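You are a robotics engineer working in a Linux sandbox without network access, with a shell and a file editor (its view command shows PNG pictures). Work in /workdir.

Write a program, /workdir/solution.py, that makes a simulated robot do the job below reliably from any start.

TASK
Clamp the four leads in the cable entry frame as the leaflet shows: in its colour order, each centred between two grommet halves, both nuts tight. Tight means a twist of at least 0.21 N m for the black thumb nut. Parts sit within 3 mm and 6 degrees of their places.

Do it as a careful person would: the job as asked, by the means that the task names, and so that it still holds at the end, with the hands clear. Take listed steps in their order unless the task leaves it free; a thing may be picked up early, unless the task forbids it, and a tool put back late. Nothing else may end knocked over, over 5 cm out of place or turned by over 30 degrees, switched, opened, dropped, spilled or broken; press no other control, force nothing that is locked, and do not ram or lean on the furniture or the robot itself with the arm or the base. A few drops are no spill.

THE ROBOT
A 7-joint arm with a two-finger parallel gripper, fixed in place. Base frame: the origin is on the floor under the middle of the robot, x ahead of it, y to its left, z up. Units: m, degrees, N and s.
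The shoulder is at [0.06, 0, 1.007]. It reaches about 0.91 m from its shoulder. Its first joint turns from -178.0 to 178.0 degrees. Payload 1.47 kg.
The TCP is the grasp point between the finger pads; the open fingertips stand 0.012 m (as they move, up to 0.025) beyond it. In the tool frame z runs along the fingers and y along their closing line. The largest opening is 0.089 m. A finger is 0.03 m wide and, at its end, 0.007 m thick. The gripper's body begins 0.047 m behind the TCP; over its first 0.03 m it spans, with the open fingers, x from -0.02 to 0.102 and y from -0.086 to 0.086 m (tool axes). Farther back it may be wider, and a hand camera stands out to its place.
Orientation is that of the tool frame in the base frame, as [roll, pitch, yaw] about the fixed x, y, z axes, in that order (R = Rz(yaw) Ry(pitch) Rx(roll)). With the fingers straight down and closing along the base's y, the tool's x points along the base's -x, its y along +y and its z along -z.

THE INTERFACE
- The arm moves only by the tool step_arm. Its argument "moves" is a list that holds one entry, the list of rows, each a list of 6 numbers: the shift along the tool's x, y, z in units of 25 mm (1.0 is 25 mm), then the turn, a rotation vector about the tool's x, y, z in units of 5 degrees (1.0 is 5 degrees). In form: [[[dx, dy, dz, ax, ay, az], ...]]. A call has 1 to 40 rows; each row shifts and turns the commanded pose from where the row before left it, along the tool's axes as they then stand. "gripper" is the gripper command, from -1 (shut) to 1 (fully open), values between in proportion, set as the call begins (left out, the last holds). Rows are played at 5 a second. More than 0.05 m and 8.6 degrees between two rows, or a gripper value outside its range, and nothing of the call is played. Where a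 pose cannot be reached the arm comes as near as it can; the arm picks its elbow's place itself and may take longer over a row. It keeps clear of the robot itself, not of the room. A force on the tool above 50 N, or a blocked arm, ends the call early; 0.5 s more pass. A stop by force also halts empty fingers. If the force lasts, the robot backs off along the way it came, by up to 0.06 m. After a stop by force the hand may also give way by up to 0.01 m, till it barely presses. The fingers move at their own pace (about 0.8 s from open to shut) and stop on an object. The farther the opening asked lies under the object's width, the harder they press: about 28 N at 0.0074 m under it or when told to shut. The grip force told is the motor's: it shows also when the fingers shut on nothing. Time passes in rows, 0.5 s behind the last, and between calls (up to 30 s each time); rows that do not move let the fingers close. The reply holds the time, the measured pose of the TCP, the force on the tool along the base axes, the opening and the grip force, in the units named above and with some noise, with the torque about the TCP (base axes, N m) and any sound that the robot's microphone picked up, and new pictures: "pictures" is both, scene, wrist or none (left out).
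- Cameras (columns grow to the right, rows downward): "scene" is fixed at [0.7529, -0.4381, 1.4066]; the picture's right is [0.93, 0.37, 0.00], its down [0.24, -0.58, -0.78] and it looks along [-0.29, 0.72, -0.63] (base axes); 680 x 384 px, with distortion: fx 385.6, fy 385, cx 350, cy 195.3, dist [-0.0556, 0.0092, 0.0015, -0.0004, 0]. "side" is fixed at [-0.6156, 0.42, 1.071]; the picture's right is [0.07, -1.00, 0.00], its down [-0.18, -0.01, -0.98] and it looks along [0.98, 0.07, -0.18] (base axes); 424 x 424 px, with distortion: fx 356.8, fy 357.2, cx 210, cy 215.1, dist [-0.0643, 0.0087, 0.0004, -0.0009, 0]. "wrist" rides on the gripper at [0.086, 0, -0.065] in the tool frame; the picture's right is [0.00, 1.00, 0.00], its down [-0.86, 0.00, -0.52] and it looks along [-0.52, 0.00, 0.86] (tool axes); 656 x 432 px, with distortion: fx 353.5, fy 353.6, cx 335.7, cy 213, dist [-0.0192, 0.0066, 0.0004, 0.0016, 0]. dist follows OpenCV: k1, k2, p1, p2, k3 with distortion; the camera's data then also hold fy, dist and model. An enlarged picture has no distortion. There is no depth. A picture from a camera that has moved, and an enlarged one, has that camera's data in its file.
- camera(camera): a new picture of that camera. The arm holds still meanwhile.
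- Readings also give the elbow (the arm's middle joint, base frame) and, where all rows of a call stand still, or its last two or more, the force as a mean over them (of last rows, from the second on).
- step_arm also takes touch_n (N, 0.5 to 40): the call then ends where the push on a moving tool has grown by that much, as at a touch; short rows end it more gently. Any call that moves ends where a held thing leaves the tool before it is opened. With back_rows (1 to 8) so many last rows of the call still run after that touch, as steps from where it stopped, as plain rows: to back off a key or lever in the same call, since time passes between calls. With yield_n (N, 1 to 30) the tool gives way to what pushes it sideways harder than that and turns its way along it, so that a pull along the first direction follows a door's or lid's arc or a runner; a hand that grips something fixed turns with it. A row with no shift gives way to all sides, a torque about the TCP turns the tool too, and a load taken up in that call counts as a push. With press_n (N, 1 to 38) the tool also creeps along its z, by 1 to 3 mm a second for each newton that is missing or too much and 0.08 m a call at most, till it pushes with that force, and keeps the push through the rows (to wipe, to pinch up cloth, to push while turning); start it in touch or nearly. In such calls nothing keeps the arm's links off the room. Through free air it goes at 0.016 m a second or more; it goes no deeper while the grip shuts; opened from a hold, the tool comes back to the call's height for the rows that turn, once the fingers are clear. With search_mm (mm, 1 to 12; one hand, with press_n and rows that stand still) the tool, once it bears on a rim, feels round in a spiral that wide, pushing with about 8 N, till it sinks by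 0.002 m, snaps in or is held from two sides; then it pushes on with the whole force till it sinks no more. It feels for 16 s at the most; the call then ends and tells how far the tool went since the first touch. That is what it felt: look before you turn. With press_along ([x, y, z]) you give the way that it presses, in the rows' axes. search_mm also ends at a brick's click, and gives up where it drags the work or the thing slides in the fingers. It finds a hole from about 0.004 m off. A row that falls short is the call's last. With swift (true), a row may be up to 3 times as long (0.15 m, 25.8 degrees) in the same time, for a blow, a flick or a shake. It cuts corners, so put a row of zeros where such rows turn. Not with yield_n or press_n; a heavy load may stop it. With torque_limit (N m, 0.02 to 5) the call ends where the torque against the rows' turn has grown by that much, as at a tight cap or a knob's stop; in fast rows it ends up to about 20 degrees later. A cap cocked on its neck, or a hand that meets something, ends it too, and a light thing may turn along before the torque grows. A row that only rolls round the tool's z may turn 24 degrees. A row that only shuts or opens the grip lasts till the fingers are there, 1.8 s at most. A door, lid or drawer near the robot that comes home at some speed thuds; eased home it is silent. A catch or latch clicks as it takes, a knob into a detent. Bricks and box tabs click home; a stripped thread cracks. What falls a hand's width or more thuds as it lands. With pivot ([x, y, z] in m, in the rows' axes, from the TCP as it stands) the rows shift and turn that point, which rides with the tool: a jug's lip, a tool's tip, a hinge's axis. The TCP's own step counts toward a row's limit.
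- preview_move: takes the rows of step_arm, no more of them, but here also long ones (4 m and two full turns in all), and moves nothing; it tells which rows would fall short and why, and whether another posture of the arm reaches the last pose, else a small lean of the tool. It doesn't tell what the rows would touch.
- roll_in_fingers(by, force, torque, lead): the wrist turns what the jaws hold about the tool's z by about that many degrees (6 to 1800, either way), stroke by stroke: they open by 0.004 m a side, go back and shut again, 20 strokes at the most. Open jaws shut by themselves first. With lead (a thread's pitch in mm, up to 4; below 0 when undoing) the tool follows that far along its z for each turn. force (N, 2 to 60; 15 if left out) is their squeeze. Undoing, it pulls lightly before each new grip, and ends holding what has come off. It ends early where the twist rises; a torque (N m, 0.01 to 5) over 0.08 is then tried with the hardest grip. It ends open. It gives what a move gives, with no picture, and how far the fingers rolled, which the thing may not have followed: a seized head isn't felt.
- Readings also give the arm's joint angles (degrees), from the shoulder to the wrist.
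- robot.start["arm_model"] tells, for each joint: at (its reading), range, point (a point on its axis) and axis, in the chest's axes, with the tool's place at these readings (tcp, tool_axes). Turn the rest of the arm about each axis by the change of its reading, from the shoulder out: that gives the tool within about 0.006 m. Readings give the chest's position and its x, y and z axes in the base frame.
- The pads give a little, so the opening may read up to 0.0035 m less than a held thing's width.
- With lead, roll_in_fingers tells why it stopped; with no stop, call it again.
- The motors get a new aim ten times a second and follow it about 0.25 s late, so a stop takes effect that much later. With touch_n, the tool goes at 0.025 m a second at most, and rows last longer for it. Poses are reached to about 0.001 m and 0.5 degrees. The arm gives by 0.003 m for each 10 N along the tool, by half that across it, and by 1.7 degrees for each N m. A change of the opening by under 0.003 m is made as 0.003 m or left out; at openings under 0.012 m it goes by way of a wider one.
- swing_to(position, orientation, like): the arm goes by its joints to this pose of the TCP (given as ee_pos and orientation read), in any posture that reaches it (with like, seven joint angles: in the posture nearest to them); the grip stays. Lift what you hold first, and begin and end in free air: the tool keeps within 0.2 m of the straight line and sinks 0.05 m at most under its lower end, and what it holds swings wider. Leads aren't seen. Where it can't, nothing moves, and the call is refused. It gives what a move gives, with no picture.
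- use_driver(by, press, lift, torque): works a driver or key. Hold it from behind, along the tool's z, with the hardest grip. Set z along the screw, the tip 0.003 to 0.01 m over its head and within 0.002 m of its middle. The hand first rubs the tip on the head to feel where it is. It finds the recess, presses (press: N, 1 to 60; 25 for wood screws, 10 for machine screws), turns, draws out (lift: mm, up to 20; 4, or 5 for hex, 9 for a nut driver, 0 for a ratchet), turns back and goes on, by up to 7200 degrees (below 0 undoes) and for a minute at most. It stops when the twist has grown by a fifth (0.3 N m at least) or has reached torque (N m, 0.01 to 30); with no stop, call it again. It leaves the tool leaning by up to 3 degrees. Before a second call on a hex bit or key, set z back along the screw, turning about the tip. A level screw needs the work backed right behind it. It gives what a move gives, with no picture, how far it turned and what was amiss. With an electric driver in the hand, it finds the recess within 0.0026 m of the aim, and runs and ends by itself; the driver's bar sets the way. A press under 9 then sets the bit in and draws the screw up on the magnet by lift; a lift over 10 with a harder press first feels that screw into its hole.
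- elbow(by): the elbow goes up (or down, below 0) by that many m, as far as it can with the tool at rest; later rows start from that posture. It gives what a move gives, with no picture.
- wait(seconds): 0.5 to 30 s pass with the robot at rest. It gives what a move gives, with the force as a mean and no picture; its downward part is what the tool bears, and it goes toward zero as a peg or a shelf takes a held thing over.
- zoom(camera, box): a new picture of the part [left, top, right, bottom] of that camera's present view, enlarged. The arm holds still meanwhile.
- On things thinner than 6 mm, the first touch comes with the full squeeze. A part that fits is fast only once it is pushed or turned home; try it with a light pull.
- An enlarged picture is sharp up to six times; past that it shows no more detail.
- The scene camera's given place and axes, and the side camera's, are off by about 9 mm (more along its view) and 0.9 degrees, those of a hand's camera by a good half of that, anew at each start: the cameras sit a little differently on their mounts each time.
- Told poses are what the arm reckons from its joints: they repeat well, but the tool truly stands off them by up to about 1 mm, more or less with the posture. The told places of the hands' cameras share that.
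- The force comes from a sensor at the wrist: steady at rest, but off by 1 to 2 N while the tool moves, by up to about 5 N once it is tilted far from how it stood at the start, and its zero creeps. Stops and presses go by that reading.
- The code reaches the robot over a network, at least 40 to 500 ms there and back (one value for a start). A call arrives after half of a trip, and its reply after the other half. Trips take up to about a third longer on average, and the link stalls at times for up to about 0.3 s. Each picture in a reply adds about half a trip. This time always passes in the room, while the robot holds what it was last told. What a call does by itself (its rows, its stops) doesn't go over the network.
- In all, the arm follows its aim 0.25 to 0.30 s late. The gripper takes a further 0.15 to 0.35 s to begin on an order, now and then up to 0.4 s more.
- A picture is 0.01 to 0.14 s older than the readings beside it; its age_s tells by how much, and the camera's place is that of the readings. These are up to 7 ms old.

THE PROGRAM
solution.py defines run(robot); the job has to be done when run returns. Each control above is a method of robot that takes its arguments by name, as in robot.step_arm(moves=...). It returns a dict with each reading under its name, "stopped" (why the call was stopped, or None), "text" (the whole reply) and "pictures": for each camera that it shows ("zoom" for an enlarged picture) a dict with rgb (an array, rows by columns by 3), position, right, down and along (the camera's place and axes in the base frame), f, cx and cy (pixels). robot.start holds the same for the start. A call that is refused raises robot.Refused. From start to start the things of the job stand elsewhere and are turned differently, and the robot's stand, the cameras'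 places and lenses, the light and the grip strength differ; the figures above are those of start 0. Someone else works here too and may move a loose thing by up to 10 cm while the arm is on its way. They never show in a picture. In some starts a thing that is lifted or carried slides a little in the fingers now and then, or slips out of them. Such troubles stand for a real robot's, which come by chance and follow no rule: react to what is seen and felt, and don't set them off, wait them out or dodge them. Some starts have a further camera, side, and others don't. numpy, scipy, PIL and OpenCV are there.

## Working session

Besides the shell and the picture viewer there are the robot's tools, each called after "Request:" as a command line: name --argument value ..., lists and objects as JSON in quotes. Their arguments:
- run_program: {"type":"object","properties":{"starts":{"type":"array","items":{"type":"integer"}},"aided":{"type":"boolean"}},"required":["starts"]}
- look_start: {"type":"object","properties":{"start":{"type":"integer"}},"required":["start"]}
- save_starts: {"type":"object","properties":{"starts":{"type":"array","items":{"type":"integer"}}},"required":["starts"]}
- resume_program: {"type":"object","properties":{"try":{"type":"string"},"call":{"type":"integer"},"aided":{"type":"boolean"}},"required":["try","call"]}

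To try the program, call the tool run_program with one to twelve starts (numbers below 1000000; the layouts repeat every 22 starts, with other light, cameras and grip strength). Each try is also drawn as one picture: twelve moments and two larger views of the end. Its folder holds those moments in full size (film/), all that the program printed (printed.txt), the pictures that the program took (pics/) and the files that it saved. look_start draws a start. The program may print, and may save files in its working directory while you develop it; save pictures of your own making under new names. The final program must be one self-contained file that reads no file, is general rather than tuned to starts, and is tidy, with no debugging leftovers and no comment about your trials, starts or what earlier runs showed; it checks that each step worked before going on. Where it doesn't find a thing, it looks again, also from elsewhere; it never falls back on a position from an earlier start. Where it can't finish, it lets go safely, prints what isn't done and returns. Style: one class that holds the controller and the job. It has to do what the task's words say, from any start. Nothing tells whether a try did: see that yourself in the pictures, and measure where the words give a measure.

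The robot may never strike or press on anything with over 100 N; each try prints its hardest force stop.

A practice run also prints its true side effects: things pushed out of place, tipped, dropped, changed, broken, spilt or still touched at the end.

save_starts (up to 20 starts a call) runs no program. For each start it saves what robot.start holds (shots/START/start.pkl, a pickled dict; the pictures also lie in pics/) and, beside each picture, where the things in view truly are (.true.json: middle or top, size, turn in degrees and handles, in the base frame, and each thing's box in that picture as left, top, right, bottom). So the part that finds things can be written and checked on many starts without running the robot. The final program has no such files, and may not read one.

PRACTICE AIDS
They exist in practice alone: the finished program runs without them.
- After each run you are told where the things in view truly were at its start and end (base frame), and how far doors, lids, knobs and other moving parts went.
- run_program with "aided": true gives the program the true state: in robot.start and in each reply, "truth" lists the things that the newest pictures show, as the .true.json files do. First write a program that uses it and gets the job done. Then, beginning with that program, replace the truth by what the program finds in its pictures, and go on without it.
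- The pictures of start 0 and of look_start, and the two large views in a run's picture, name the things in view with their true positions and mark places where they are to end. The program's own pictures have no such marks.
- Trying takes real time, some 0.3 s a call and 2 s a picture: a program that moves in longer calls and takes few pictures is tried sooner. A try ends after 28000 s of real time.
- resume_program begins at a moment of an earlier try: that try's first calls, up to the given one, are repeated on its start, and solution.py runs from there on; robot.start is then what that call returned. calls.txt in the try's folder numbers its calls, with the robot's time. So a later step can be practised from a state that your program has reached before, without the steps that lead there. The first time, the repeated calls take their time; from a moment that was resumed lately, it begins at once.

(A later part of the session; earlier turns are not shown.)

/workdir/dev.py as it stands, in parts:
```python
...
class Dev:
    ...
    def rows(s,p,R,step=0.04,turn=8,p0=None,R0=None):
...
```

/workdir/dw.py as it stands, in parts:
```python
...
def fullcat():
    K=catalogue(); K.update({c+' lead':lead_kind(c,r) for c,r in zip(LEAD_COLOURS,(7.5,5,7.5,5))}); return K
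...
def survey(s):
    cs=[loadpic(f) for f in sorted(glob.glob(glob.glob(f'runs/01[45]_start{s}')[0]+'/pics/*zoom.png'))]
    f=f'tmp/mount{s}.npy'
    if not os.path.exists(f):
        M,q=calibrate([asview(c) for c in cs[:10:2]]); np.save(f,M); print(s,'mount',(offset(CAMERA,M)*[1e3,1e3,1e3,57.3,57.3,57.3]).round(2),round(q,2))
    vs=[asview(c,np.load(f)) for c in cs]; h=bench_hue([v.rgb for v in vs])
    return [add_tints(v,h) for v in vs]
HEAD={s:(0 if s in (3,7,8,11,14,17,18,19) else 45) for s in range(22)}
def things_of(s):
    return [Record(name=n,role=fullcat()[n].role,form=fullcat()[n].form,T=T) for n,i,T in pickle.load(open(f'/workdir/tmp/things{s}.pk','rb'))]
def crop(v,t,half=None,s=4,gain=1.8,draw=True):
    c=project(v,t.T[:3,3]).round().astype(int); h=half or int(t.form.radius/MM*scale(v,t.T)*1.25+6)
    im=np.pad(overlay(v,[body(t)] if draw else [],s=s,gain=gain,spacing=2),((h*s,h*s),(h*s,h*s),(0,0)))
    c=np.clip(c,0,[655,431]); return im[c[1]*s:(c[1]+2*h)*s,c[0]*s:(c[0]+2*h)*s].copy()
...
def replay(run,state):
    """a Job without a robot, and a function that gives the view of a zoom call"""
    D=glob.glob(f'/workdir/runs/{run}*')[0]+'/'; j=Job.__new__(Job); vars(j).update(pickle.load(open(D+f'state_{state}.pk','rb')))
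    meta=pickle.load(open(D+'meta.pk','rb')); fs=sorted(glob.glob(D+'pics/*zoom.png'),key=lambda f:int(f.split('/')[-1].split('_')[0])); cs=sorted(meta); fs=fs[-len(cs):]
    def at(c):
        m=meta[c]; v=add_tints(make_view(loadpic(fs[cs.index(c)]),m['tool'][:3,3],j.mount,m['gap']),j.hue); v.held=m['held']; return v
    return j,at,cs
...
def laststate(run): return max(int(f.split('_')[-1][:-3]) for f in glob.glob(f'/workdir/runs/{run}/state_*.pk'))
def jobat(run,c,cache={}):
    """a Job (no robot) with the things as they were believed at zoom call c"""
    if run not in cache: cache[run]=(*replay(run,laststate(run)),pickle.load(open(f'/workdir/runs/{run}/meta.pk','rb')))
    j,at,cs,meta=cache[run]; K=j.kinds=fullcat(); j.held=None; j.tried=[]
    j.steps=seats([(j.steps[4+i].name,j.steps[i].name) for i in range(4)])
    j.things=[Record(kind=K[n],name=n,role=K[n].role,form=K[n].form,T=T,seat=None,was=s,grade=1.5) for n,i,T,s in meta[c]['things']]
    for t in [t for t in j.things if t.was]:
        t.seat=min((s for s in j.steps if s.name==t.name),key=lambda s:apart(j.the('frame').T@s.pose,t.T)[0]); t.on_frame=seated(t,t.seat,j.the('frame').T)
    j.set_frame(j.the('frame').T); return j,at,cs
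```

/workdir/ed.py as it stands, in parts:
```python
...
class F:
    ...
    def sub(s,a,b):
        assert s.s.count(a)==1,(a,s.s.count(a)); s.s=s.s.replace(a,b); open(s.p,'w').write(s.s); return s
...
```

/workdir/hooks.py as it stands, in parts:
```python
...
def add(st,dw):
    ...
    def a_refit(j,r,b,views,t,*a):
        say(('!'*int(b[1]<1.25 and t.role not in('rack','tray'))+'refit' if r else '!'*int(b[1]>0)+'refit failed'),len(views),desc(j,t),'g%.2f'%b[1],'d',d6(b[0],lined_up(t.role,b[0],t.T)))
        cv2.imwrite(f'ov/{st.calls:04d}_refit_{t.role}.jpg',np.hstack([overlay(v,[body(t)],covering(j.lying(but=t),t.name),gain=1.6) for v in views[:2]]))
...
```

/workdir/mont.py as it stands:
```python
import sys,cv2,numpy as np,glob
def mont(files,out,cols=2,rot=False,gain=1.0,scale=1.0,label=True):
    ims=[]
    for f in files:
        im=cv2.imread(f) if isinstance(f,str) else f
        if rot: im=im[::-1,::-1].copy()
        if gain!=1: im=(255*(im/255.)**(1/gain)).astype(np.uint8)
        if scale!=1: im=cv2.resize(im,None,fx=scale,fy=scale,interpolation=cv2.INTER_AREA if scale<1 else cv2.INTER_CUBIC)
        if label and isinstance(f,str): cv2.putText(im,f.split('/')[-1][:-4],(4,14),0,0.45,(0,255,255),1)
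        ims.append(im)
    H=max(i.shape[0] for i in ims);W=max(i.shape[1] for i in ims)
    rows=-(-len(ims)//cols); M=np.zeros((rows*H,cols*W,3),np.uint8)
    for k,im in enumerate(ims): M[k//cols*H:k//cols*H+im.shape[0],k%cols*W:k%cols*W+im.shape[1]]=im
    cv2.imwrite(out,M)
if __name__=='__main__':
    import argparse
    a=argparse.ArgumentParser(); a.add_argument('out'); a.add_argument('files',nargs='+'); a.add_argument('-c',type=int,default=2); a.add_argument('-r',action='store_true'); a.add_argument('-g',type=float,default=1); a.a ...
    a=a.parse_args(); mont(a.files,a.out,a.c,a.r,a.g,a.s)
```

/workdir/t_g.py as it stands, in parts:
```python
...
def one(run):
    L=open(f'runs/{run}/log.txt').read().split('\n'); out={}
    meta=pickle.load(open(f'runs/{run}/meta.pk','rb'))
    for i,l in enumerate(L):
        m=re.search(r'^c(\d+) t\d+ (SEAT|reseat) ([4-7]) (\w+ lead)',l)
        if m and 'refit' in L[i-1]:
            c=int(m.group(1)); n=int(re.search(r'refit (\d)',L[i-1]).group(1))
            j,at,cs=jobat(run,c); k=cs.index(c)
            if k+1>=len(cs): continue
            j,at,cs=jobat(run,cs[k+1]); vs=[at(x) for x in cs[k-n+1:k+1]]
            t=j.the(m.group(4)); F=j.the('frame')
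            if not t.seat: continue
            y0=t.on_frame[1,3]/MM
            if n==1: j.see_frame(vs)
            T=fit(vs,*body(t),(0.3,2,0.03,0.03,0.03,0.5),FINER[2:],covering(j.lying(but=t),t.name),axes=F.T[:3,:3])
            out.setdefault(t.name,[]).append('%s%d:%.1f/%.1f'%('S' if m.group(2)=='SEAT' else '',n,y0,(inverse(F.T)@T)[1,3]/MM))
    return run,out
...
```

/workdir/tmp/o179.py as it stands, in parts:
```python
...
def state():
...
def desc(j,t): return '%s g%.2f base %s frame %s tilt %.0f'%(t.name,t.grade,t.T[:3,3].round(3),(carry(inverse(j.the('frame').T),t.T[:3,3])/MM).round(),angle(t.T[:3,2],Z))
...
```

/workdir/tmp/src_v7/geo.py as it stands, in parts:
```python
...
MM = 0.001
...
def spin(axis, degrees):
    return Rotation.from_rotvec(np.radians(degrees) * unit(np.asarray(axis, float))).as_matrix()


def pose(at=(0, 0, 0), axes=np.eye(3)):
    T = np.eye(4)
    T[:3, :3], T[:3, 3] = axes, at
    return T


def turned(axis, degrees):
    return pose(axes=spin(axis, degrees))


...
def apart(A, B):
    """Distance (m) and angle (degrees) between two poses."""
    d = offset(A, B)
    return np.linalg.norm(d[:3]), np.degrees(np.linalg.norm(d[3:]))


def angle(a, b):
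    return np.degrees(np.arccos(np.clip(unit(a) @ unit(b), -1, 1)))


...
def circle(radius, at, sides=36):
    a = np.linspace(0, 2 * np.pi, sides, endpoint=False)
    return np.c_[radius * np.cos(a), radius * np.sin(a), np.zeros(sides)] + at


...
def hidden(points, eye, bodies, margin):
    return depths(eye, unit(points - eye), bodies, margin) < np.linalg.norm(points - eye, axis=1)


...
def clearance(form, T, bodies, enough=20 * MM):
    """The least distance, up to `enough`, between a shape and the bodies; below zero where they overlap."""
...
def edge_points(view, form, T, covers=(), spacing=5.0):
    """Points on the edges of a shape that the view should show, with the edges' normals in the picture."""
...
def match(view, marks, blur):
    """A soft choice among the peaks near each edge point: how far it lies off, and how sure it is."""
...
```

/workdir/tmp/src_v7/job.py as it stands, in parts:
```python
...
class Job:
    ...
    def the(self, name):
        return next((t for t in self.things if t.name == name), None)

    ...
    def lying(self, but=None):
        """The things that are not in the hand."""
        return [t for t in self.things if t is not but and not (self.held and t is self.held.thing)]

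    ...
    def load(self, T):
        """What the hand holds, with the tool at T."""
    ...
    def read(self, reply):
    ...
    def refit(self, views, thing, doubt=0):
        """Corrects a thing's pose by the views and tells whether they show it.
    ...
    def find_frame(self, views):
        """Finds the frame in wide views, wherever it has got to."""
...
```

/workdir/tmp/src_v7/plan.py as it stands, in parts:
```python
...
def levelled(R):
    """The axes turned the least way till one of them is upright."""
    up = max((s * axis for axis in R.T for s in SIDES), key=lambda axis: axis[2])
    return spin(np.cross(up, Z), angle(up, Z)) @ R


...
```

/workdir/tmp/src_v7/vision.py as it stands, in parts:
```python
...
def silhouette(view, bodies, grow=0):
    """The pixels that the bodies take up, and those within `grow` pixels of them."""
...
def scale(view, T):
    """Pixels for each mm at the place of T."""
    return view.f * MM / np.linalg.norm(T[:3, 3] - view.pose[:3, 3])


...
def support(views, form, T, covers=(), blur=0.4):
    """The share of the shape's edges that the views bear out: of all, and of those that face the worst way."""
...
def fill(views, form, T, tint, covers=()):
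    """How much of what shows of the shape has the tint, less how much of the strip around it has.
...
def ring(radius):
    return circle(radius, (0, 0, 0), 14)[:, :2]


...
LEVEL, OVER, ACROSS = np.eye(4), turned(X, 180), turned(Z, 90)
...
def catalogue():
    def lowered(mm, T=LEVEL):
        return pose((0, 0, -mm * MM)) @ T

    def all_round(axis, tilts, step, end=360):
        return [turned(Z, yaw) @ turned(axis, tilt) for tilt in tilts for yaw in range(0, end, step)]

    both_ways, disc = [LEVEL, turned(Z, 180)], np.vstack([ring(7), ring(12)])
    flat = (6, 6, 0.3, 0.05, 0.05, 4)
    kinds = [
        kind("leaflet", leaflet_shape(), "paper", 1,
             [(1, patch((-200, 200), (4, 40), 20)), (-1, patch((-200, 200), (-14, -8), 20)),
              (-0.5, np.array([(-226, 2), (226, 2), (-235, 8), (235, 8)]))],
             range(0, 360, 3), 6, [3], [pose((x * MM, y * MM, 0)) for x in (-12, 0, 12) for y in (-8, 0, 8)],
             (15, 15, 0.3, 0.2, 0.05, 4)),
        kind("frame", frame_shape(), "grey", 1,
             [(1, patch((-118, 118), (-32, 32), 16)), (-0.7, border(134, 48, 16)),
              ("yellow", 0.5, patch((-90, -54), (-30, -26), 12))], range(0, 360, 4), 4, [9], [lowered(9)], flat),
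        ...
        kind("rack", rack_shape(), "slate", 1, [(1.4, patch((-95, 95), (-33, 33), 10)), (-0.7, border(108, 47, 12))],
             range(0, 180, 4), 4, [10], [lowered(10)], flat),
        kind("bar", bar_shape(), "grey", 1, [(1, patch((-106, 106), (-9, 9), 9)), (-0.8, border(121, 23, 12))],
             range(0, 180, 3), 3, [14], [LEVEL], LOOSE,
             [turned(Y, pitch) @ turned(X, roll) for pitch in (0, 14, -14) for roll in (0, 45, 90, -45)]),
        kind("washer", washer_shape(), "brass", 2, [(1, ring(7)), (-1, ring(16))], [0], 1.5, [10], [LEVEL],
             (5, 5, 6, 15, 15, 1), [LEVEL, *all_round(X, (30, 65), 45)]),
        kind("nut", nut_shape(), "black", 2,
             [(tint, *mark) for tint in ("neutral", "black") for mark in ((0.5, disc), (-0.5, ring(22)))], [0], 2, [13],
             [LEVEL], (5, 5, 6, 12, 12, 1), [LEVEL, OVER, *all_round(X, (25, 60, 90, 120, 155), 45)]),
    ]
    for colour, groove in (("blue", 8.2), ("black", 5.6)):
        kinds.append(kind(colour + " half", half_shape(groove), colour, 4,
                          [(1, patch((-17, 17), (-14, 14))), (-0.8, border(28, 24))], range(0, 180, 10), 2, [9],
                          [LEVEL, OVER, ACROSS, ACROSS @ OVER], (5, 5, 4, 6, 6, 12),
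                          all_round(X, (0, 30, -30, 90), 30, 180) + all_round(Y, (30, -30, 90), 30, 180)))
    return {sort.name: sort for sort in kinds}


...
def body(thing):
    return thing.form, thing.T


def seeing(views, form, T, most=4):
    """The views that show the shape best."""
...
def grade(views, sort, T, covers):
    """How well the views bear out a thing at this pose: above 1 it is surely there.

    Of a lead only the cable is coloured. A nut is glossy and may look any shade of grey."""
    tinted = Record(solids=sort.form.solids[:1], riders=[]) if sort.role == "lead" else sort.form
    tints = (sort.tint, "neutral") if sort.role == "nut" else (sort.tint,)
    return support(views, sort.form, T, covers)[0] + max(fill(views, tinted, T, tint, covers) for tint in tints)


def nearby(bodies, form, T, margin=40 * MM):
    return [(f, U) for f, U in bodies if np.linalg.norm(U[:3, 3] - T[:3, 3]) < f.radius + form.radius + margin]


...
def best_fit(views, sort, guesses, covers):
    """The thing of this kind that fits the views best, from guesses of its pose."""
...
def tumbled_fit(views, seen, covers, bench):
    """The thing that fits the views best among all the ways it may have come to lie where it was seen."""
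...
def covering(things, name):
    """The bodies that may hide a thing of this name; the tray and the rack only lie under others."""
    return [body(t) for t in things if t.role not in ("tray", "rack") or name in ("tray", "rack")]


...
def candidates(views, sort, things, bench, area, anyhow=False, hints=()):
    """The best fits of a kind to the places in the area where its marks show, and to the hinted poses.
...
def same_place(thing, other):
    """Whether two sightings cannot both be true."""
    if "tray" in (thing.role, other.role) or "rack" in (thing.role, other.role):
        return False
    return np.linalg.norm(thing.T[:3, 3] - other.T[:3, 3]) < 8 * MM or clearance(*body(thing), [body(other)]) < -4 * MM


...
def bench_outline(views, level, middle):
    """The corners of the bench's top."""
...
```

```bash
cd /workdir && cat > tmp/thru.py <<'E'
from dw import *
def through(views, form, T, covers):
    sure=[]; own=0
    for view in views:
        core=~cv2.dilate(np.uint8(~silhouette(view,[(form,T)])),np.ones((2*int(1+1.5*scale(view,T))+1,)*2,np.uint8)).astype(bool)
        own+=len(edge_points(view,form,T,covers,3.0).pixel)
        for other,U in covers:
            marks=edge_points(view,other,U,[c for c in covers if c[1] is not U],3.0)
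            if not len(marks.pixel): continue
            keep=hidden(marks.world,view.pose[:3,3],[(form,T)],-1.0*MM)
            marks=Record(**{k:v[keep] for k,v in vars(marks).items()})
            sure.append(match(view,marks,max(0.4*scale(view,T),1.0))[1])
    sure=np.concatenate(sure) if sure else np.zeros(0)
    return len(sure),own,sure.sum()/(len(sure)+10)
E
cat > tmp/p179.py <<'E'
exec(open('tmp/o179.py').read().split("if __name__")[0]); exec(open('tmp/thru.py').read())
j,at=state(); F=j.the('frame')
rng=np.random.default_rng(0)
for name,pair in (('survey',[c for c in cs if 840<=c<=870]),('b',(873,876)),('c',(879,882)),('d',(891,894)),('e',(927,930))):
    views=[at(c) for c in pair]
    if name in 'surveyb': j.find_frame(views)
    for sort in ('nut','black half'):
      k=j.kinds[sort]; cov=covering(j.lying(),sort)
      for p in ((53,-32,31),(-48,-35,25),(0,-40,20),(50,-60,14),(-60,0,78),(-90,-28,15)):
        s=best_fit(views,k,[F.T@pose(np.array(p)*MM)],cov)
        if not s.grade: continue
        s=tumbled_fit(views,s,cov,j.bench); vs=seeing(views,k.form,s.T); c=nearby(cov,k.form,s.T)
        print(name,desc(j,s),'sup %.2f'%support(vs,k.form,s.T,c)[0],'black %.2f neutral %.2f'%(fill(vs,k.form,s.T,'black',c),fill(vs,k.form,s.T,'neutral',c)),'n %d own %d thru %.2f'%through(vs,k.form,s.T,c),'overlap' if any(same_place(s,o) for o in j.things) else '',flush=True)
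E
time ./py tmp/p179.py | sed 's/base \[[^]]*\]//'
```

```text
survey nut g1.38  frame [ 53. -31.  34.] tilt 86 sup 0.54 black 0.48 neutral 0.83 n 31 own 169 thru 0.49 
survey nut g0.98  frame [-46. -30.  17.] tilt 34 sup 0.44 black 0.24 neutral 0.51 n 104 own 135 thru 0.60 
survey nut g1.24  frame [  2. -29.   9.] tilt 12 sup 0.44 black 0.28 neutral 0.78 n 50 own 105 thru 0.57 overlap
survey nut g0.86  frame [ 49. -45.   6.] tilt 40 sup 0.42 black 0.24 neutral 0.41 n 51 own 120 thru 0.53 overlap
survey nut g1.25  frame [-63.  -8.  79.] tilt 98 sup 0.26 black 0.01 neutral 0.97 n 10 own 233 thru 0.39 
survey nut g1.04  frame [-89. -29.  27.] tilt 50 sup 0.48 black 0.13 neutral 0.53 n 55 own 118 thru 0.58 
survey black half g0.97  frame [ 50. -32.  28.] tilt 17 sup 0.51 black 0.46 neutral 0.71 n 167 own 332 thru 0.57 overlap
survey black half g0.87  frame [-46. -31.  26.] tilt 8 sup 0.51 black 0.36 neutral 0.55 n 226 own 217 thru 0.63 
survey black half g0.81  frame [ -1. -41.  32.] tilt 100 sup 0.50 black 0.31 neutral 0.53 n 178 own 369 thru 0.60 
survey black half g0.82  frame [ 51. -61.  32.] tilt 93 sup 0.48 black 0.34 neutral 0.38 n 71 own 336 thru 0.52 overlap
survey black half g0.44  frame [-66.  -1.  67.] tilt 173 sup 0.38 black 0.06 neutral 0.85 n 167 own 534 thru 0.65 overlap
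survey black half g0.65  frame [-91. -24.  21.] tilt 84 sup 0.50 black 0.15 neutral 0.46 n 133 own 212 thru 0.59 overlap
b nut g1.33  frame [ 52. -32.  33.] tilt 86 sup 0.53 black 0.16 neutral 0.80 n 17 own 172 thru 0.06 
b nut g0.96  frame [-40. -29.  30.] tilt 114 sup 0.39 black 0.10 neutral 0.56 n 80 own 160 thru 0.47 
b nut g1.22  frame [ -3. -34.  25.] tilt 77 sup 0.45 black 0.03 neutral 0.77 n 65 own 161 thru 0.43 
b nut g0.24  frame [ 49. -60.  19.] tilt 66 sup 0.23 black -0.01 neutral -0.01 n 0 own 150 thru 0.00 
b nut g1.27  frame [-63. -11.  85.] tilt 91 sup 0.31 black 0.01 neutral 0.97 n 0 own 206 thru 0.00 
b nut g0.98  frame [-90. -27.  14.] tilt 24 sup 0.38 black 0.02 neutral 0.59 n 54 own 77 thru 0.50 overlap
b black half g0.84  frame [ 49. -29.  41.] tilt 10 sup 0.52 black 0.32 neutral 0.70 n 214 own 340 thru 0.58 overlap
b black half g0.61  frame [-47. -34.  29.] tilt 20 sup 0.40 black 0.21 neutral 0.44 n 216 own 269 thru 0.53 
b black half g0.66  frame [  1. -39.  36.] tilt 32 sup 0.43 black 0.23 neutral 0.56 n 196 own 391 thru 0.51 overlap
b black half g0.75  frame [ 53. -57.  32.] tilt 88 sup 0.41 black 0.34 neutral 0.35 n 61 own 369 thru 0.53 overlap
b black half g0.37  frame [-61.  -3.  78.] tilt 172 sup 0.36 black 0.05 neutral 0.84 n 182 own 570 thru 0.64 
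b black half g0.45  frame [-90. -23.  26.] tilt 28 sup 0.43 black 0.02 neutral 0.69 n 133 own 187 thru 0.53 overlap
c nut g1.36  frame [ 53. -27.  34.] tilt 66 sup 0.44 black 0.10 neutral 0.93 n 59 own 397 thru 0.49 
c nut g0.93  frame [  6. -36.  21.] tilt 73 sup 0.33 black 0.02 neutral 0.60 n 125 own 323 thru 0.55 
c nut g0.26  frame [ 49. -58.  11.] tilt 51 sup 0.26 black 0.00 neutral 0.01 n 0 own 344 thru 0.00 
c black half g0.51  frame [ 52. -31.  30.] tilt 92 sup 0.42 black 0.09 neutral 0.69 n 396 own 965 thru 0.57 overlapTraceback (most recent call last):
  File "/workdir/tmp/p179.py", line 13, in <module>
    print(name,desc(j,s),'sup %.2f'%support(vs,k.form,s.T,c)[0],'black %.2f neutral %.2f'%(fill(vs,k.form,s.T,'black',c),fill(vs,k.form,s.T,'neutral',c)),'n %d own %d thru %.2f'%through(vs,k.form,s.T,c),'overlap' if any(same_place(s,o) for o in j.things) else '',flush=True)
                                    ~~~~~~~^^^^^^^^^^^^^^^^^
  File "/workdir/src/vision.py", line 117, in support
    sure, rates = np.concatenate(sure), np.vstack(rates)
                  ~~~~~~~~~~~~~~^^^^^^
ValueError: need at least one array to concatenate

real	2m46.872s
user	2m45.253s
sys	0m0.245s
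```

```bash
cd /workdir && cat > tmp/nutdata.py <<'E'
"""collect real nut sightings (views, pose, covers) from the logged runs"""
from dw import *
import re
out=[]
for D in sorted(glob.glob('runs/04[457]_*')+glob.glob('runs/035_*')+glob.glob('runs/037_*')+glob.glob('runs/043_*')):
    run=D.split('/')[-1]
    if not os.path.exists(D+'/meta.pk'): continue
    L=[l for l in open(D+'/log.txt') if re.match(r'c\d+ t\d+ !?refit( failed)? \d nut',l)]
    if not L: continue
    try:
        j,at,cs=replay(run,laststate(run)); meta=pickle.load(open(D+'/meta.pk','rb'))
    except Exception as e: print(run,e); continue
    K=fullcat()
    for l in L:
        w=l.replace('refit failed','failed').split(); c=int(w[0][1:]); n=int(w[3])
        zs=[x for x in cs if x<=c][-n:]
        if not zs or zs[-1]!=c: continue
        th=[(nm,T,s) for nm,i,T,s in meta[c]['things']]
        r,a=float(w[5][1:]),float(w[6][1:]); p=np.array([.06+r/100*np.cos(np.radians(a)),r/100*np.sin(np.radians(a))])
        nuts=[x for x in th if x[0]=='nut']
        if not nuts: continue
        me=min(nuts,key=lambda x:np.linalg.norm(x[1][:2,3]-p))
        if np.linalg.norm(me[1][:2,3]-p)>.03: continue
        out.append(dict(run=run,c=c,zs=zs,T=me[1],others=[(x[0],x[1]) for x in th if x is not me],bench=j.bench,line=l.strip(),z=float(w[7][1:]),tilt=float(w[8][1:])))
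pickle.dump(out,open('tmp/nutdata.pk','wb')); print(len(out), sum(o['z']>60 for o in out), sum(o['tilt']>20 for o in out))
E
./py tmp/nutdata.py
```

```text
358 219 12
```

```bash
cd /workdir && cat > tmp/nuteval.py <<'E'
from dw import *
data=pickle.load(open('tmp/nutdata.pk','rb')); K=fullcat(); k=K['nut']; cache={}; rows=[]
head=Record(solids=k.form.solids[:1],riders=[(Record(solids=k.form.solids[1:]),LEVEL)])
for o in data[int(sys.argv[1])::2]:
    if o['run'] not in cache: cache={o['run']:replay(o['run'],laststate(o['run']))}
    j,at,cs=cache[o['run']]; views=[at(c) for c in o['zs']]
    things=[Record(role=K[n].role,form=K[n].form,T=T) for n,T in o['others']]; cov=covering(things,'nut')
    G=[o['T'],pose(o['T'][:3,3],levelled(o['T'][:3,:3]))]
    if o['z']>60: G+=[pose((*o['T'][:2,3],o['bench']+z*MM)) for z in (79,86)]
    s=best_fit(views,k,G,cov)
    if not s.grade: continue
    if s.grade<1.4: s=tumbled_fit(views,s,cov,o['bench'])
    vs=seeing(views,k.form,s.T); c=nearby(cov,k.form,s.T)
    rows.append((o['run'],o['c'],len(vs),(s.T[2,3]-o['bench'])/MM,angle(s.T[:3,2],Z),s.grade,support(vs,k.form,s.T,c)[0],fill(vs,k.form,s.T,'black',c),fill(vs,k.form,s.T,'neutral',c),fill(vs,k.form,s.T,'neutral'),fill(vs,head,s.T,'black',c),fill(vs,head,s.T,'neutral'),s.T))
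pickle.dump(rows,open(f'tmp/nuteval{sys.argv[1]}.pk','wb'))
E
export OMP_NUM_THREADS=1; time (./py tmp/nuteval.py 0 & ./py tmp/nuteval.py 1; wait)
cat > tmp/nutshow.py <<'E'
import pickle,numpy as np
R=sorted(sum((pickle.load(open(f'tmp/nuteval{i}.pk','rb')) for i in (0,1)),[]),key=lambda r:r[6]+max(r[10],r[11]))
print(len(R),'needs neutral',sum(r[6]+r[7]<1.15 and r[5]>1.15 for r in R))
print('run call views z tilt | grade sup black neutral strict headblack headstrict new')
for r in R[:32]+[r for r in R[32:] if r[4]>20]: print(r[0],r[1],r[2],'%.0f %.0f |'%r[3:5],' '.join('%.2f'%x for x in r[5:12]),'%.2f'%(r[6]+max(r[10],r[11])))
E
./py tmp/nutshow.py
```

```text
355 needs neutral 3
run call views z tilt | grade sup black neutral strict headblack headstrict new
043_start95 1130 2 18 31 | 0.06 0.05 0.00 0.01 -0.02 0.00 -0.02 0.05
043_start89 663 2 40 61 | 0.23 0.22 0.00 0.01 0.01 0.00 0.01 0.23
043_start91 863 2 60 65 | 0.91 0.34 0.02 0.57 0.43 0.02 0.45 0.78
043_start109 932 1 77 51 | 0.93 0.61 0.35 0.36 0.18 0.35 0.19 0.96
043_start100 501 2 23 3 | 1.41 0.44 0.62 0.64 0.64 0.62 0.64 1.08
043_start93 919 2 79 0 | 1.63 0.69 0.59 0.94 0.49 0.59 0.49 1.28
044_start119 786 1 87 1 | 1.27 0.74 0.13 0.52 0.55 0.13 0.55 1.29
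044_start119 738 1 87 1 | 1.67 0.74 0.56 0.93 0.51 0.56 0.51 1.29
043_start93 955 2 78 0 | 1.62 0.69 0.62 0.93 0.48 0.62 0.48 1.31
044_start130 965 2 80 1 | 1.49 0.66 0.67 0.83 0.42 0.67 0.42 1.33
043_start103 733 2 79 1 | 1.44 0.64 0.69 0.81 0.57 0.69 0.57 1.33
043_start89 709 1 87 1 | 1.63 0.74 0.60 0.87 0.53 0.60 0.53 1.34
045_start144 565 2 14 2 | 1.38 0.56 0.78 0.80 0.80 0.78 0.80 1.36
044_start130 927 2 80 1 | 1.52 0.69 0.68 0.83 0.42 0.68 0.42 1.37
043_start109 866 1 87 1 | 1.69 0.75 0.62 0.93 0.39 0.62 0.39 1.37
043_start103 486 2 15 1 | 1.38 0.59 0.77 0.78 0.78 0.77 0.78 1.37
043_start95 1331 2 78 1 | 1.44 0.62 0.76 0.81 0.64 0.76 0.64 1.37
044_start128 689 1 87 1 | 1.66 0.72 0.60 0.94 0.65 0.59 0.66 1.38
047_start166 493 2 14 1 | 1.42 0.58 0.78 0.82 0.82 0.78 0.82 1.40
043_start102 799 2 79 2 | 1.45 0.61 0.80 0.85 0.62 0.80 0.62 1.41
047_start159 762 2 80 1 | 1.61 0.67 0.75 0.93 0.50 0.75 0.50 1.42
044_start121 574 2 15 1 | 1.42 0.67 0.62 0.75 0.75 0.62 0.75 1.42
047_start157 842 2 80 1 | 1.51 0.56 0.87 0.95 0.47 0.87 0.47 1.43
043_start93 963 2 77 0 | 1.51 0.60 0.83 0.90 0.65 0.83 0.65 1.43
044_start120 700 1 87 1 | 1.67 0.73 0.70 0.95 0.53 0.70 0.53 1.43
043_start105 874 2 81 4 | 1.51 0.58 0.85 0.92 0.55 0.85 0.55 1.43
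043_start105 831 2 79 0 | 1.60 0.70 0.73 0.89 0.49 0.73 0.49 1.43
043_start91 1155 2 81 1 | 1.50 0.57 0.87 0.93 0.56 0.87 0.56 1.43
043_start105 866 2 79 1 | 1.59 0.70 0.73 0.89 0.49 0.73 0.49 1.43
045_start147 525 2 15 1 | 1.44 0.61 0.74 0.83 0.83 0.74 0.83 1.44
043_start91 1155 2 81 2 | 1.49 0.54 0.90 0.94 0.71 0.90 0.71 1.44
043_start100 771 2 80 1 | 1.50 0.56 0.89 0.93 0.66 0.89 0.66 1.45
044_start128 666 2 13 33 | 1.48 0.69 0.45 0.78 0.78 0.45 0.78 1.47
044_start130 778 2 11 180 | 1.29 0.68 0.61 0.59 0.59 0.82 0.82 1.50
044_start130 803 2 11 180 | 1.36 0.73 0.63 0.62 0.62 0.83 0.84 1.57
043_start91 965 2 11 179 | 1.39 0.70 0.69 0.68 0.68 0.89 0.89 1.59
044_start130 827 2 14 90 | 1.48 0.75 0.66 0.73 0.73 0.78 0.86 1.60
043_start91 915 2 11 180 | 1.40 0.69 0.70 0.70 0.70 0.90 0.91 1.60
044_start130 861 2 14 90 | 1.46 0.74 0.65 0.72 0.72 0.79 0.87 1.61
043_start91 940 2 11 180 | 1.43 0.71 0.70 0.70 0.70 0.92 0.92 1.63
043_start91 1030 2 5 180 | 1.42 0.70 0.70 0.67 0.67 0.93 0.90 1.64
043_start91 1064 2 14 90 | 1.56 0.74 0.80 0.81 0.81 0.88 0.90 1.65
real	1m39.113s
user	3m5.273s
sys	0m2.093s
```

```bash
cd /workdir && cat ed.py && cat > tmp/e1.py <<'E'
from ed import *
v=F('vision')
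v.sub('''    Of a lead only the cable is coloured. A nut is glossy and may look any shade of grey."""
    tinted = Record(solids=sort.form.solids[:1], riders=[]) if sort.role == "lead" else sort.form
    tints = (sort.tint, "neutral") if sort.role == "nut" else (sort.tint,)
    return support(views, sort.form, T, covers)[0] + max(fill(views, tinted, T, tint, covers) for tint in tints)
''','''    Of a lead only the cable has its tint, and of a nut only the head. That is glossy and may look grey, which
    counts as far as it stands out from all that lies round it."""
    main, *rest = sort.form.solids
    hub = [(Record(solids=rest), LEVEL)] if sort.role == "nut" else []
    tinted = Record(solids=[main], riders=hub) if sort.role in ("lead", "nut") else sort.form
    shade = fill(views, tinted, T, sort.tint, covers)
    if sort.role == "nut":
        shade = max(shade, fill(views, tinted, T, "neutral"))
    return support(views, sort.form, T, covers)[0] + shade
''')
v.sub('''    both_ways, disc = [LEVEL, turned(Z, 180)], np.vstack([ring(7), ring(12)])
    flat = (6, 6, 0.3, 0.05, 0.05, 4)
''','''    both_ways, flat = [LEVEL, turned(Z, 180)], (6, 6, 0.3, 0.05, 0.05, 4)
''')
v.sub('''             [(tint, *mark) for tint in ("neutral", "black") for mark in ((0.5, disc), (-0.5, ring(22)))], [0], 2, [13],
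             [LEVEL], (5, 5, 6, 12, 12, 1), [LEVEL, OVER, *all_round(X, (25, 60, 90, 120, 155), 45)]),
''','''             [(tint, *mark) for tint in ("neutral", "black") for mark in ((0.5, ring(11)), (-0.5, ring(22)))],
             [0], 2, [13], [LEVEL, lowered(4, OVER)], (5, 5, 6, 12, 12, 1),
             [LEVEL, OVER, *all_round(X, (25, 60, 90, 120, 155), 45)]),
''')
E
./py tmp/e1.py && diff -r src tmp/src_v7 | head -50; time ./py tmp/o179.py
```

```text
"""dev: small edit helpers"""
class F:
    def __init__(s,n): s.p=f'/workdir/src/{n}.py' if '.' not in n else '/workdir/'+n; s.s=open(s.p).read()
    def sub(s,a,b):
        assert s.s.count(a)==1,(a,s.s.count(a)); s.s=s.s.replace(a,b); open(s.p,'w').write(s.s); return s
    def rep(s,a,b,new):
        i=s.s.index(a); k=s.s.index(b,i+1) if b else len(s.s); s.s=s.s[:i]+new+s.s[k:]; open(s.p,'w').write(s.s); return s
diff -r src/vision.py tmp/src_v7/vision.py
240c240,241
<     both_ways, flat = [LEVEL, turned(Z, 180)], (6, 6, 0.3, 0.05, 0.05, 4)
---
>     both_ways, disc = [LEVEL, turned(Z, 180)], np.vstack([ring(7), ring(12)])
>     flat = (6, 6, 0.3, 0.05, 0.05, 4)
260,262c261,262
<              [(tint, *mark) for tint in ("neutral", "black") for mark in ((0.5, ring(11)), (-0.5, ring(22)))],
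<              [0], 2, [13], [LEVEL, lowered(4, OVER)], (5, 5, 6, 12, 12, 1),
<              [LEVEL, OVER, *all_round(X, (25, 60, 90, 120, 155), 45)]),
---
>              [(tint, *mark) for tint in ("neutral", "black") for mark in ((0.5, disc), (-0.5, ring(22)))], [0], 2, [13],
>              [LEVEL], (5, 5, 6, 12, 12, 1), [LEVEL, OVER, *all_round(X, (25, 60, 90, 120, 155), 45)]),
298,306c298,301
<     Of a lead only the cable has its tint, and of a nut only the head. That is glossy and may look grey, which
<     counts as far as it stands out from all that lies round it."""
<     main, *rest = sort.form.solids
<     hub = [(Record(solids=rest), LEVEL)] if sort.role == "nut" else []
<     tinted = Record(solids=[main], riders=hub) if sort.role in ("lead", "nut") else sort.form
<     shade = fill(views, tinted, T, sort.tint, covers)
<     if sort.role == "nut":
<         shade = max(shade, fill(views, tinted, T, "neutral"))
<     return support(views, sort.form, T, covers)[0] + shade
---
>     Of a lead only the cable is coloured. A nut is glossy and may look any shade of grey."""
>     tinted = Record(solids=sort.form.solids[:1], riders=[]) if sort.role == "lead" else sort.form
>     tints = (sort.tint, "neutral") if sort.role == "nut" else (sort.tint,)
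>     return support(views, sort.form, T, covers)[0] + max(fill(views, tinted, T, tint, covers) for tint in tints)
bench 0.7394877100571822 [ 0.4782 -0.0642  0.7396]
False tray g1.55 base [ 0.541 -0.351  0.74 ] frame [-281.  -86.    0.] tilt 0 ['0.60'] TAKEN
False tray g1.01 base [ 0.541 -0.402  0.74 ] frame [-331.  -90.    0.] tilt 0 ['0.20'] 
False tray g1.04 base [ 0.541 -0.293  0.74 ] frame [-224.  -81.    0.] tilt 0 ['0.20'] 
False rack g1.50 base [0.472 0.262 0.738] frame [324.  34.  -2.] tilt 0 ['0.61'] TAKEN
False rack g1.03 base [0.471 0.308 0.738] frame [370.  39.  -2.] tilt 0 ['0.32'] 
False rack g1.04 base [0.472 0.215 0.738] frame [277.  30.  -2.] tilt 0 ['0.23'] 
False nut g1.61 base [ 0.5   -0.541  0.746] frame [-474.  -60.    7.] tilt 3 ['0.69'] TAKEN
False nut g1.41 base [ 0.654 -0.333  0.743] frame [-253. -196.    3.] tilt 179 ['0.69'] TAKEN
False nut g0.40 base [ 0.471 -0.165  0.818] frame [-101.   -0.   78.] tilt 16 ['0.40'] 
False nut g0.40 base [ 0.472 -0.165  0.824] frame [-101.   -2.   84.] tilt 27 ['0.37'] 
False nut g0.32 base [ 0.471 -0.167  0.835] frame [-103.   -1.   95.] tilt 23 ['0.31'] 
real	0m14.652s
user	0m14.732s
sys	0m0.337s
```

```bash
cd /workdir && cat > tmp/p179.py <<'E'
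exec(open('tmp/o179.py').read().split("if __name__")[0])
j,at=state(); F=j.the('frame')
for name,pair in (('survey',[c for c in cs if 840<=c<=870]),('a',(819,822)),('b',(873,876)),('c',(879,882)),('d',(891,894)),('e',(927,930)),('f',(885,888))):
    views=[at(c) for c in pair]
    if name in ('survey','b','f'): j.find_frame(views)
    k=j.kinds['nut']; cov=covering(j.lying(),'nut'); res=[]
    for p in ((53,-32,31),(-48,-35,25),(0,-40,20),(50,-60,14),(-60,0,78),(-90,-28,15),(24,-60,50),(-72,60,55),(72,-22,50)):
        s=best_fit(views,k,[F.T@pose(np.array(p)*MM)],cov)
        if s.grade: res.append(tumbled_fit(views,s,cov,j.bench))
    res+=candidates(views,k,j.lying(),j.bench,circle(.19,F.T[:3,3])[:,:2] if name not in('a','survey') else j.outline,True)
    for s in sorted(res,key=lambda t:-t.grade)[:4]: print(name,desc(j,s),'overlap' if any(same_place(s,o) for o in j.things) else '',flush=True)
E
cat > tmp/nut22.py <<'E'
from dw import *
K=fullcat()
for s in range(22):
    vs=survey(s); th=things_of(s)
    for t in th: t.kind=K[t.name]; t.seat=None
    nuts=[t for t in th if t.role=='nut']; rest=[t for t in th if t.role not in('nut','washer','half')]
    bench=[t for t in th if t.role=='frame'][0].T[2,3]
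    out=bench_outline(vs,bench,np.array([.06,0,bench])+spin(Z,HEAD[s])@(0.5*X))
    c=candidates(vs,K['nut'],rest,bench,out)
    print(s,[('%.2f'%t.grade,int(angle(t.T[:3,2],Z)),'ok' if min(apart(t.T,n.T)[0] for n in nuts)<5*MM else 'X') for t in sorted(c,key=lambda t:-t.grade)],flush=True)
E
export OMP_NUM_THREADS=1; (./py tmp/p179.py > tmp/p179.txt 2>&1 & ./py tmp/nut22.py; wait; sed 's/base \[[^]]*\]//' tmp/p179.txt)
```

```text
0 [('1.60', 2, 'ok'), ('1.49', 2, 'ok'), ('0.93', 6, 'X'), ('0.90', 5, 'X'), ('0.86', 13, 'X')]
1 [('1.58', 1, 'ok'), ('1.57', 3, 'ok'), ('0.85', 19, 'X'), ('0.81', 17, 'X'), ('0.79', 4, 'X')]
2 [('1.57', 0, 'ok'), ('1.52', 0, 'ok'), ('0.88', 9, 'X'), ('0.77', 161, 'X'), ('0.72', 4, 'X')]
3 [('1.60', 3, 'ok'), ('1.56', 2, 'ok'), ('0.90', 171, 'X'), ('0.89', 20, 'X'), ('0.80', 8, 'X')]
4 [('1.59', 0, 'ok'), ('1.54', 0, 'ok'), ('0.94', 6, 'X'), ('0.93', 9, 'X'), ('0.88', 4, 'X')]
5 [('1.54', 1, 'ok'), ('1.53', 2, 'ok'), ('0.83', 5, 'X'), ('0.81', 16, 'X'), ('0.77', 4, 'X')]
6 [('1.47', 2, 'ok'), ('1.38', 1, 'ok'), ('0.86', 2, 'X'), ('0.83', 13, 'X'), ('0.79', 7, 'X')]
7 [('1.63', 1, 'ok'), ('1.61', 0, 'ok'), ('0.88', 11, 'X'), ('0.80', 155, 'X'), ('0.79', 18, 'X')]
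8 [('1.58', 1, 'ok'), ('1.57', 1, 'ok'), ('0.86', 171, 'X'), ('0.82', 2, 'X'), ('0.74', 166, 'X')]
9 [('1.59', 3, 'ok'), ('1.57', 3, 'ok'), ('0.96', 16, 'X'), ('0.95', 21, 'X'), ('0.90', 24, 'X')]
10 [('1.53', 2, 'ok'), ('1.52', 1, 'ok'), ('0.91', 13, 'X'), ('0.89', 15, 'X'), ('0.87', 18, 'X')]
11 [('1.49', 4, 'ok'), ('1.45', 3, 'ok'), ('0.85', 32, 'X'), ('0.80', 131, 'X'), ('0.80', 168, 'X')]
12 [('1.59', 1, 'ok'), ('1.48', 5, 'ok'), ('0.93', 4, 'X'), ('0.88', 8, 'X'), ('0.76', 128, 'X')]
13 [('1.53', 14, 'ok'), ('1.51', 1, 'ok'), ('0.95', 14, 'X'), ('0.77', 18, 'X'), ('0.74', 131, 'X')]
14 [('1.56', 12, 'ok'), ('1.51', 2, 'ok'), ('0.85', 150, 'X'), ('0.77', 157, 'X'), ('0.71', 121, 'X')]
15 [('1.51', 0, 'ok'), ('1.48', 3, 'ok'), ('0.91', 7, 'X'), ('0.91', 5, 'X'), ('0.82', 25, 'X')]
16 [('1.62', 1, 'ok'), ('1.59', 3, 'ok'), ('0.84', 12, 'X'), ('0.79', 152, 'X'), ('0.74', 4, 'X')]
17 [('1.58', 1, 'ok'), ('1.56', 1, 'ok'), ('0.97', 16, 'X'), ('0.92', 168, 'X'), ('0.78', 18, 'X')]
18 [('1.55', 2, 'ok'), ('1.24', 8, 'X'), ('0.87', 176, 'X'), ('0.82', 32, 'X'), ('0.80', 27, 'X')]
19 [('1.58', 3, 'ok'), ('1.58', 4, 'ok'), ('0.93', 12, 'X'), ('0.92', 156, 'X'), ('0.83', 172, 'X')]
20 [('1.60', 4, 'ok'), ('1.59', 1, 'ok'), ('0.97', 11, 'X'), ('0.92', 153, 'X'), ('0.88', 10, 'X')]
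21 [('1.56', 2, 'ok'), ('1.52', 0, 'ok'), ('0.90', 14, 'X'), ('0.78', 7, 'X'), ('0.78', 10, 'X')]
survey nut g1.61  frame [-474.  -60.    7.] tilt 3 
survey nut g1.61  frame [-474.  -60.    7.] tilt 4 
survey nut g1.43  frame [-253. -196.    3.] tilt 178 
survey nut g1.40  frame [-75.  60.  37.] tilt 107 overlap
a nut g1.59  frame [-254. -194.    5.] tilt 179 
a nut g1.34  frame [-117.   21.   56.] tilt 75 
a nut g1.26  frame [ 44. -60.  11.] tilt 26 
a nut g1.01  frame [-116.  -24.   40.] tilt 9 
b nut g1.23  frame [-69.  64.  39.] tilt 96 overlap
b nut g1.11  frame [-112.  -23.    3.] tilt 15 overlap
b nut g1.09  frame [ 25. -60.  44.] tilt 94 overlap
b nut g1.04  frame [ 73. -18.  44.] tilt 83 overlap
c nut g0.99  frame [ 48. -27.  43.] tilt 64 
c nut g0.99  frame [ 50. -26.  39.] tilt 68 
c nut g0.96  frame [  8. -23.  49.] tilt 77 overlap
c nut g0.96  frame [ 26. -62.  41.] tilt 70 overlap
d nut g1.22  frame [-88.  20.  64.] tilt 94 
d nut g1.20  frame [-36.  -8. 190.] tilt 96 
d nut g0.97  frame [-65. -39.  65.] tilt 86 
d nut g0.88  frame [-43. -30.  29.] tilt 62 
e nut g1.30  frame [ 23. -61.  36.] tilt 84 overlap
e nut g1.04  frame [ 70. -16.  45.] tilt 88 overlap
e nut g0.89  frame [ 55. -32.  29.] tilt 83 
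e nut g0.77  frame [113. -24.   5.] tilt 12 overlap
f nut g1.18  frame [-67.  57.  68.] tilt 72 
f nut g1.05  frame [ 46. -27.  30.] tilt 65 
f nut g1.02  frame [ 25. -65.  47.] tilt 63 overlap
f nut g0.99  frame [-100.   23.   30.] tilt 71 
```

```bash
cd /workdir && cat > tmp/q179.py <<'E'
exec(open('tmp/o179.py').read().split("if __name__")[0])
j,at=state(); F=j.the('frame'); ims=[]
def show(views,s,cov,tag):
    vs=seeing(views,s.form,s.T); c=nearby(cov,s.form,s.T)
    print(tag,desc(j,s),len(vs),'sup %.2f %.2f'%support(vs,s.form,s.T,c),'black %.2f'%fill(vs,s.form,s.T,'black',c),'strict %.2f'%fill(vs,s.form,s.T,'neutral'))
    row=[cv2.resize(crop(v,s,s=4,half=int(40*scale(v,s.T))),(260,260)) for v in vs[:2]]
    ims.append(np.hstack(row+[row[0]*0]*(2-len(row))))
for name,pair in (('a',(819,822)),('b',(873,876)),('d',(891,894)),('f',(885,888))):
    views=[at(c) for c in pair]
    if name in ('survey','b','f'): j.find_frame(views)
    k=j.kinds['nut']; cov=covering(j.lying(),'nut'); res=[]
    for p in ((53,-32,31),(-48,-35,25),(0,-40,20),(50,-60,14),(-60,0,78),(-90,-28,15),(24,-60,50),(-72,60,55),(72,-22,50)):
        s=best_fit(views,k,[F.T@pose(np.array(p)*MM)],cov)
        if s.grade: res.append(tumbled_fit(views,s,cov,j.bench))
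    res+=candidates(views,k,j.lying(),j.bench,circle(.19,F.T[:3,3])[:,:2] if name not in('a','survey') else j.outline,True)
    for s in res:
        if s.grade>1.15: show(views,s,cov,name)
K=fullcat(); vs=survey(18); th=things_of(18)
for t in th: t.kind=K[t.name]; t.seat=None
nuts=[t for t in th if t.role=='nut']; rest=[t for t in th if t.role not in('nut','washer','half')]; bench=[t for t in th if t.role=='frame'][0].T[2,3]
c=sorted(candidates(vs,K['nut'],rest,bench,bench_outline(vs,bench,np.array([.56,0,bench]))),key=lambda t:-t.grade)
print([n.T[:3,3] for n in nuts]); show(vs,c[1],covering(rest,'nut'),'18')
while len(ims)%3: ims.append(ims[0]*0)
cv2.imwrite('tmp/m.png',np.vstack([np.hstack(ims[i:i+3]) for i in range(0,len(ims),3)]))
E
./py tmp/q179.py
```

```text
a nut g1.59 base [ 0.652 -0.333  0.745] frame [-253. -195.    5.] tilt 179 2 sup 0.70 0.68 black 0.61 strict 0.61
b nut g1.39 base [ 0.534 -0.043  0.774] frame [ 26. -54.  34.] tilt 84 2 sup 0.51 0.14 black 0.85 strict 0.59
b nut g1.25 base [ 0.408 -0.128  0.778] frame [-69.  64.  39.] tilt 96 2 sup 0.56 0.19 black 0.72 strict 0.66
d nut g1.23 base [ 0.483 -0.1    0.93 ] frame [-36.  -8. 190.] tilt 96 1 sup 0.69 0.41 black 0.00 strict 0.49
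d nut g1.22 base [ 0.451 -0.15   0.804] frame [-87.  20.  64.] tilt 94 1 sup 0.68 0.58 black 0.00 strict 0.54
d nut g1.22 base [ 0.451 -0.15   0.804] frame [-87.  20.  64.] tilt 94 1 sup 0.67 0.58 black 0.00 strict 0.53
f nut g1.37 base [ 0.419 -0.12   0.827] frame [-60.  53.  88.] tilt 78 1 sup 0.60 0.40 black 0.53 strict 0.77
[array([ 0.511 , -0.4751,  0.7529])]
18 nut g1.24 base [ 0.495 -0.533  0.749] frame [-466.  -56.   10.] tilt 8 3 sup 0.53 0.50 black 0.52 strict 0.69
```

View /workdir/tmp/m.png

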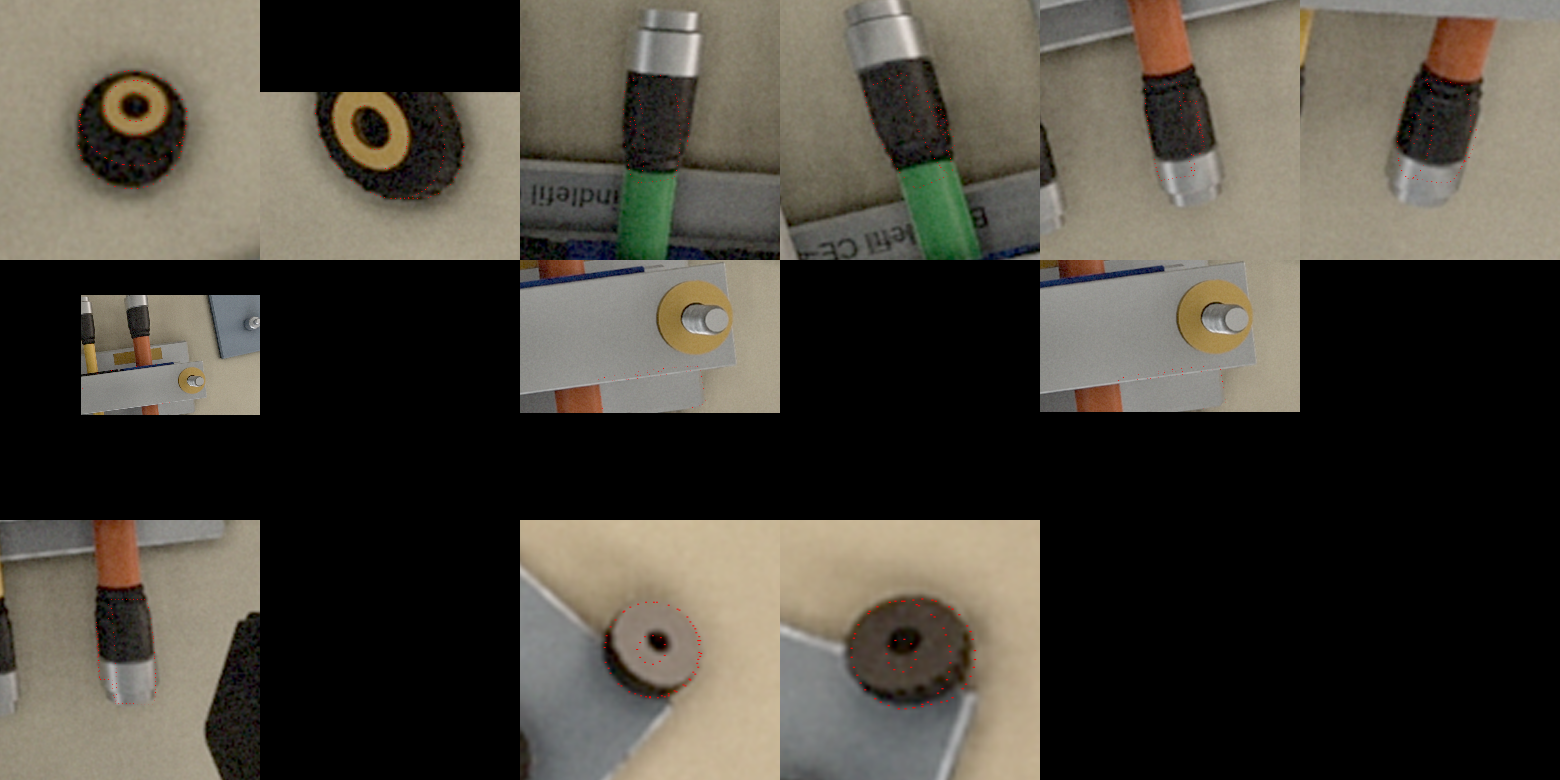

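```bash
cd /workdir && cat > tmp/refind.py <<'E'
from dw import *
import re
run=sys.argv[1]
L=[l.split() for l in open(f'runs/{run}/log.txt')]
meta=pickle.load(open(f'runs/{run}/meta.pk','rb')); cs=sorted(meta)
# geometry only: would a part at its seat be rejected as overlapping?
j,at,cs=jobat(run,cs[-1]); F=j.the('frame')
for t in j.things:
    if t.seat:
        below=[o for o in j.things if o is not t and (not o.seat or [s is o.seat for s in j.steps].index(True)<[s is t.seat for s in j.steps].index(True))]
        print(t.name,[(o.name,round(clearance(*body(t),[body(o)])/MM,1)) for o in below if same_place(t,o)])
E
./py tmp/refind.py 047_start157; grep -n "hints\|same_place" src/*.py
```

```text
green lead [('blue half', np.float64(-8.5))]
orange lead [('blue half', np.float64(-8.5))]
white lead [('black half', np.float64(-6.0))]
yellow lead [('black half', np.float64(-6.0))]
bar [('frame', np.float64(-5.6))]
blue half [('orange lead', np.float64(-6.5))]
blue half [('green lead', np.float64(-6.5))]
blue half []
nut [('frame', np.float64(-4.5))]
blue half []
black half []
washer []
black half []
black half []
black half []
washer []
nut []
src/job.py:312:        hints = [(seat.name, lifted(self.the("frame").T @ seat.pose, share * seat.entry))
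src/job.py:317:                      for thing in candidates(views, sort, self.lying(), self.bench, area, anyhow, hints)]
src/job.py:326:                    and not any(same_place(thing, other) for other in spots)):
src/vision.py:383:def candidates(views, sort, things, bench, area, anyhow=False, hints=()):
src/vision.py:401:    fits += [best_fit(views, sort, [T], covers) for name, T in hints if name == sort.name]
src/vision.py:413:        if missing(things + new, thing.kind) and not any(same_place(thing, other) for other in things + new):
src/vision.py:422:def same_place(thing, other):
```

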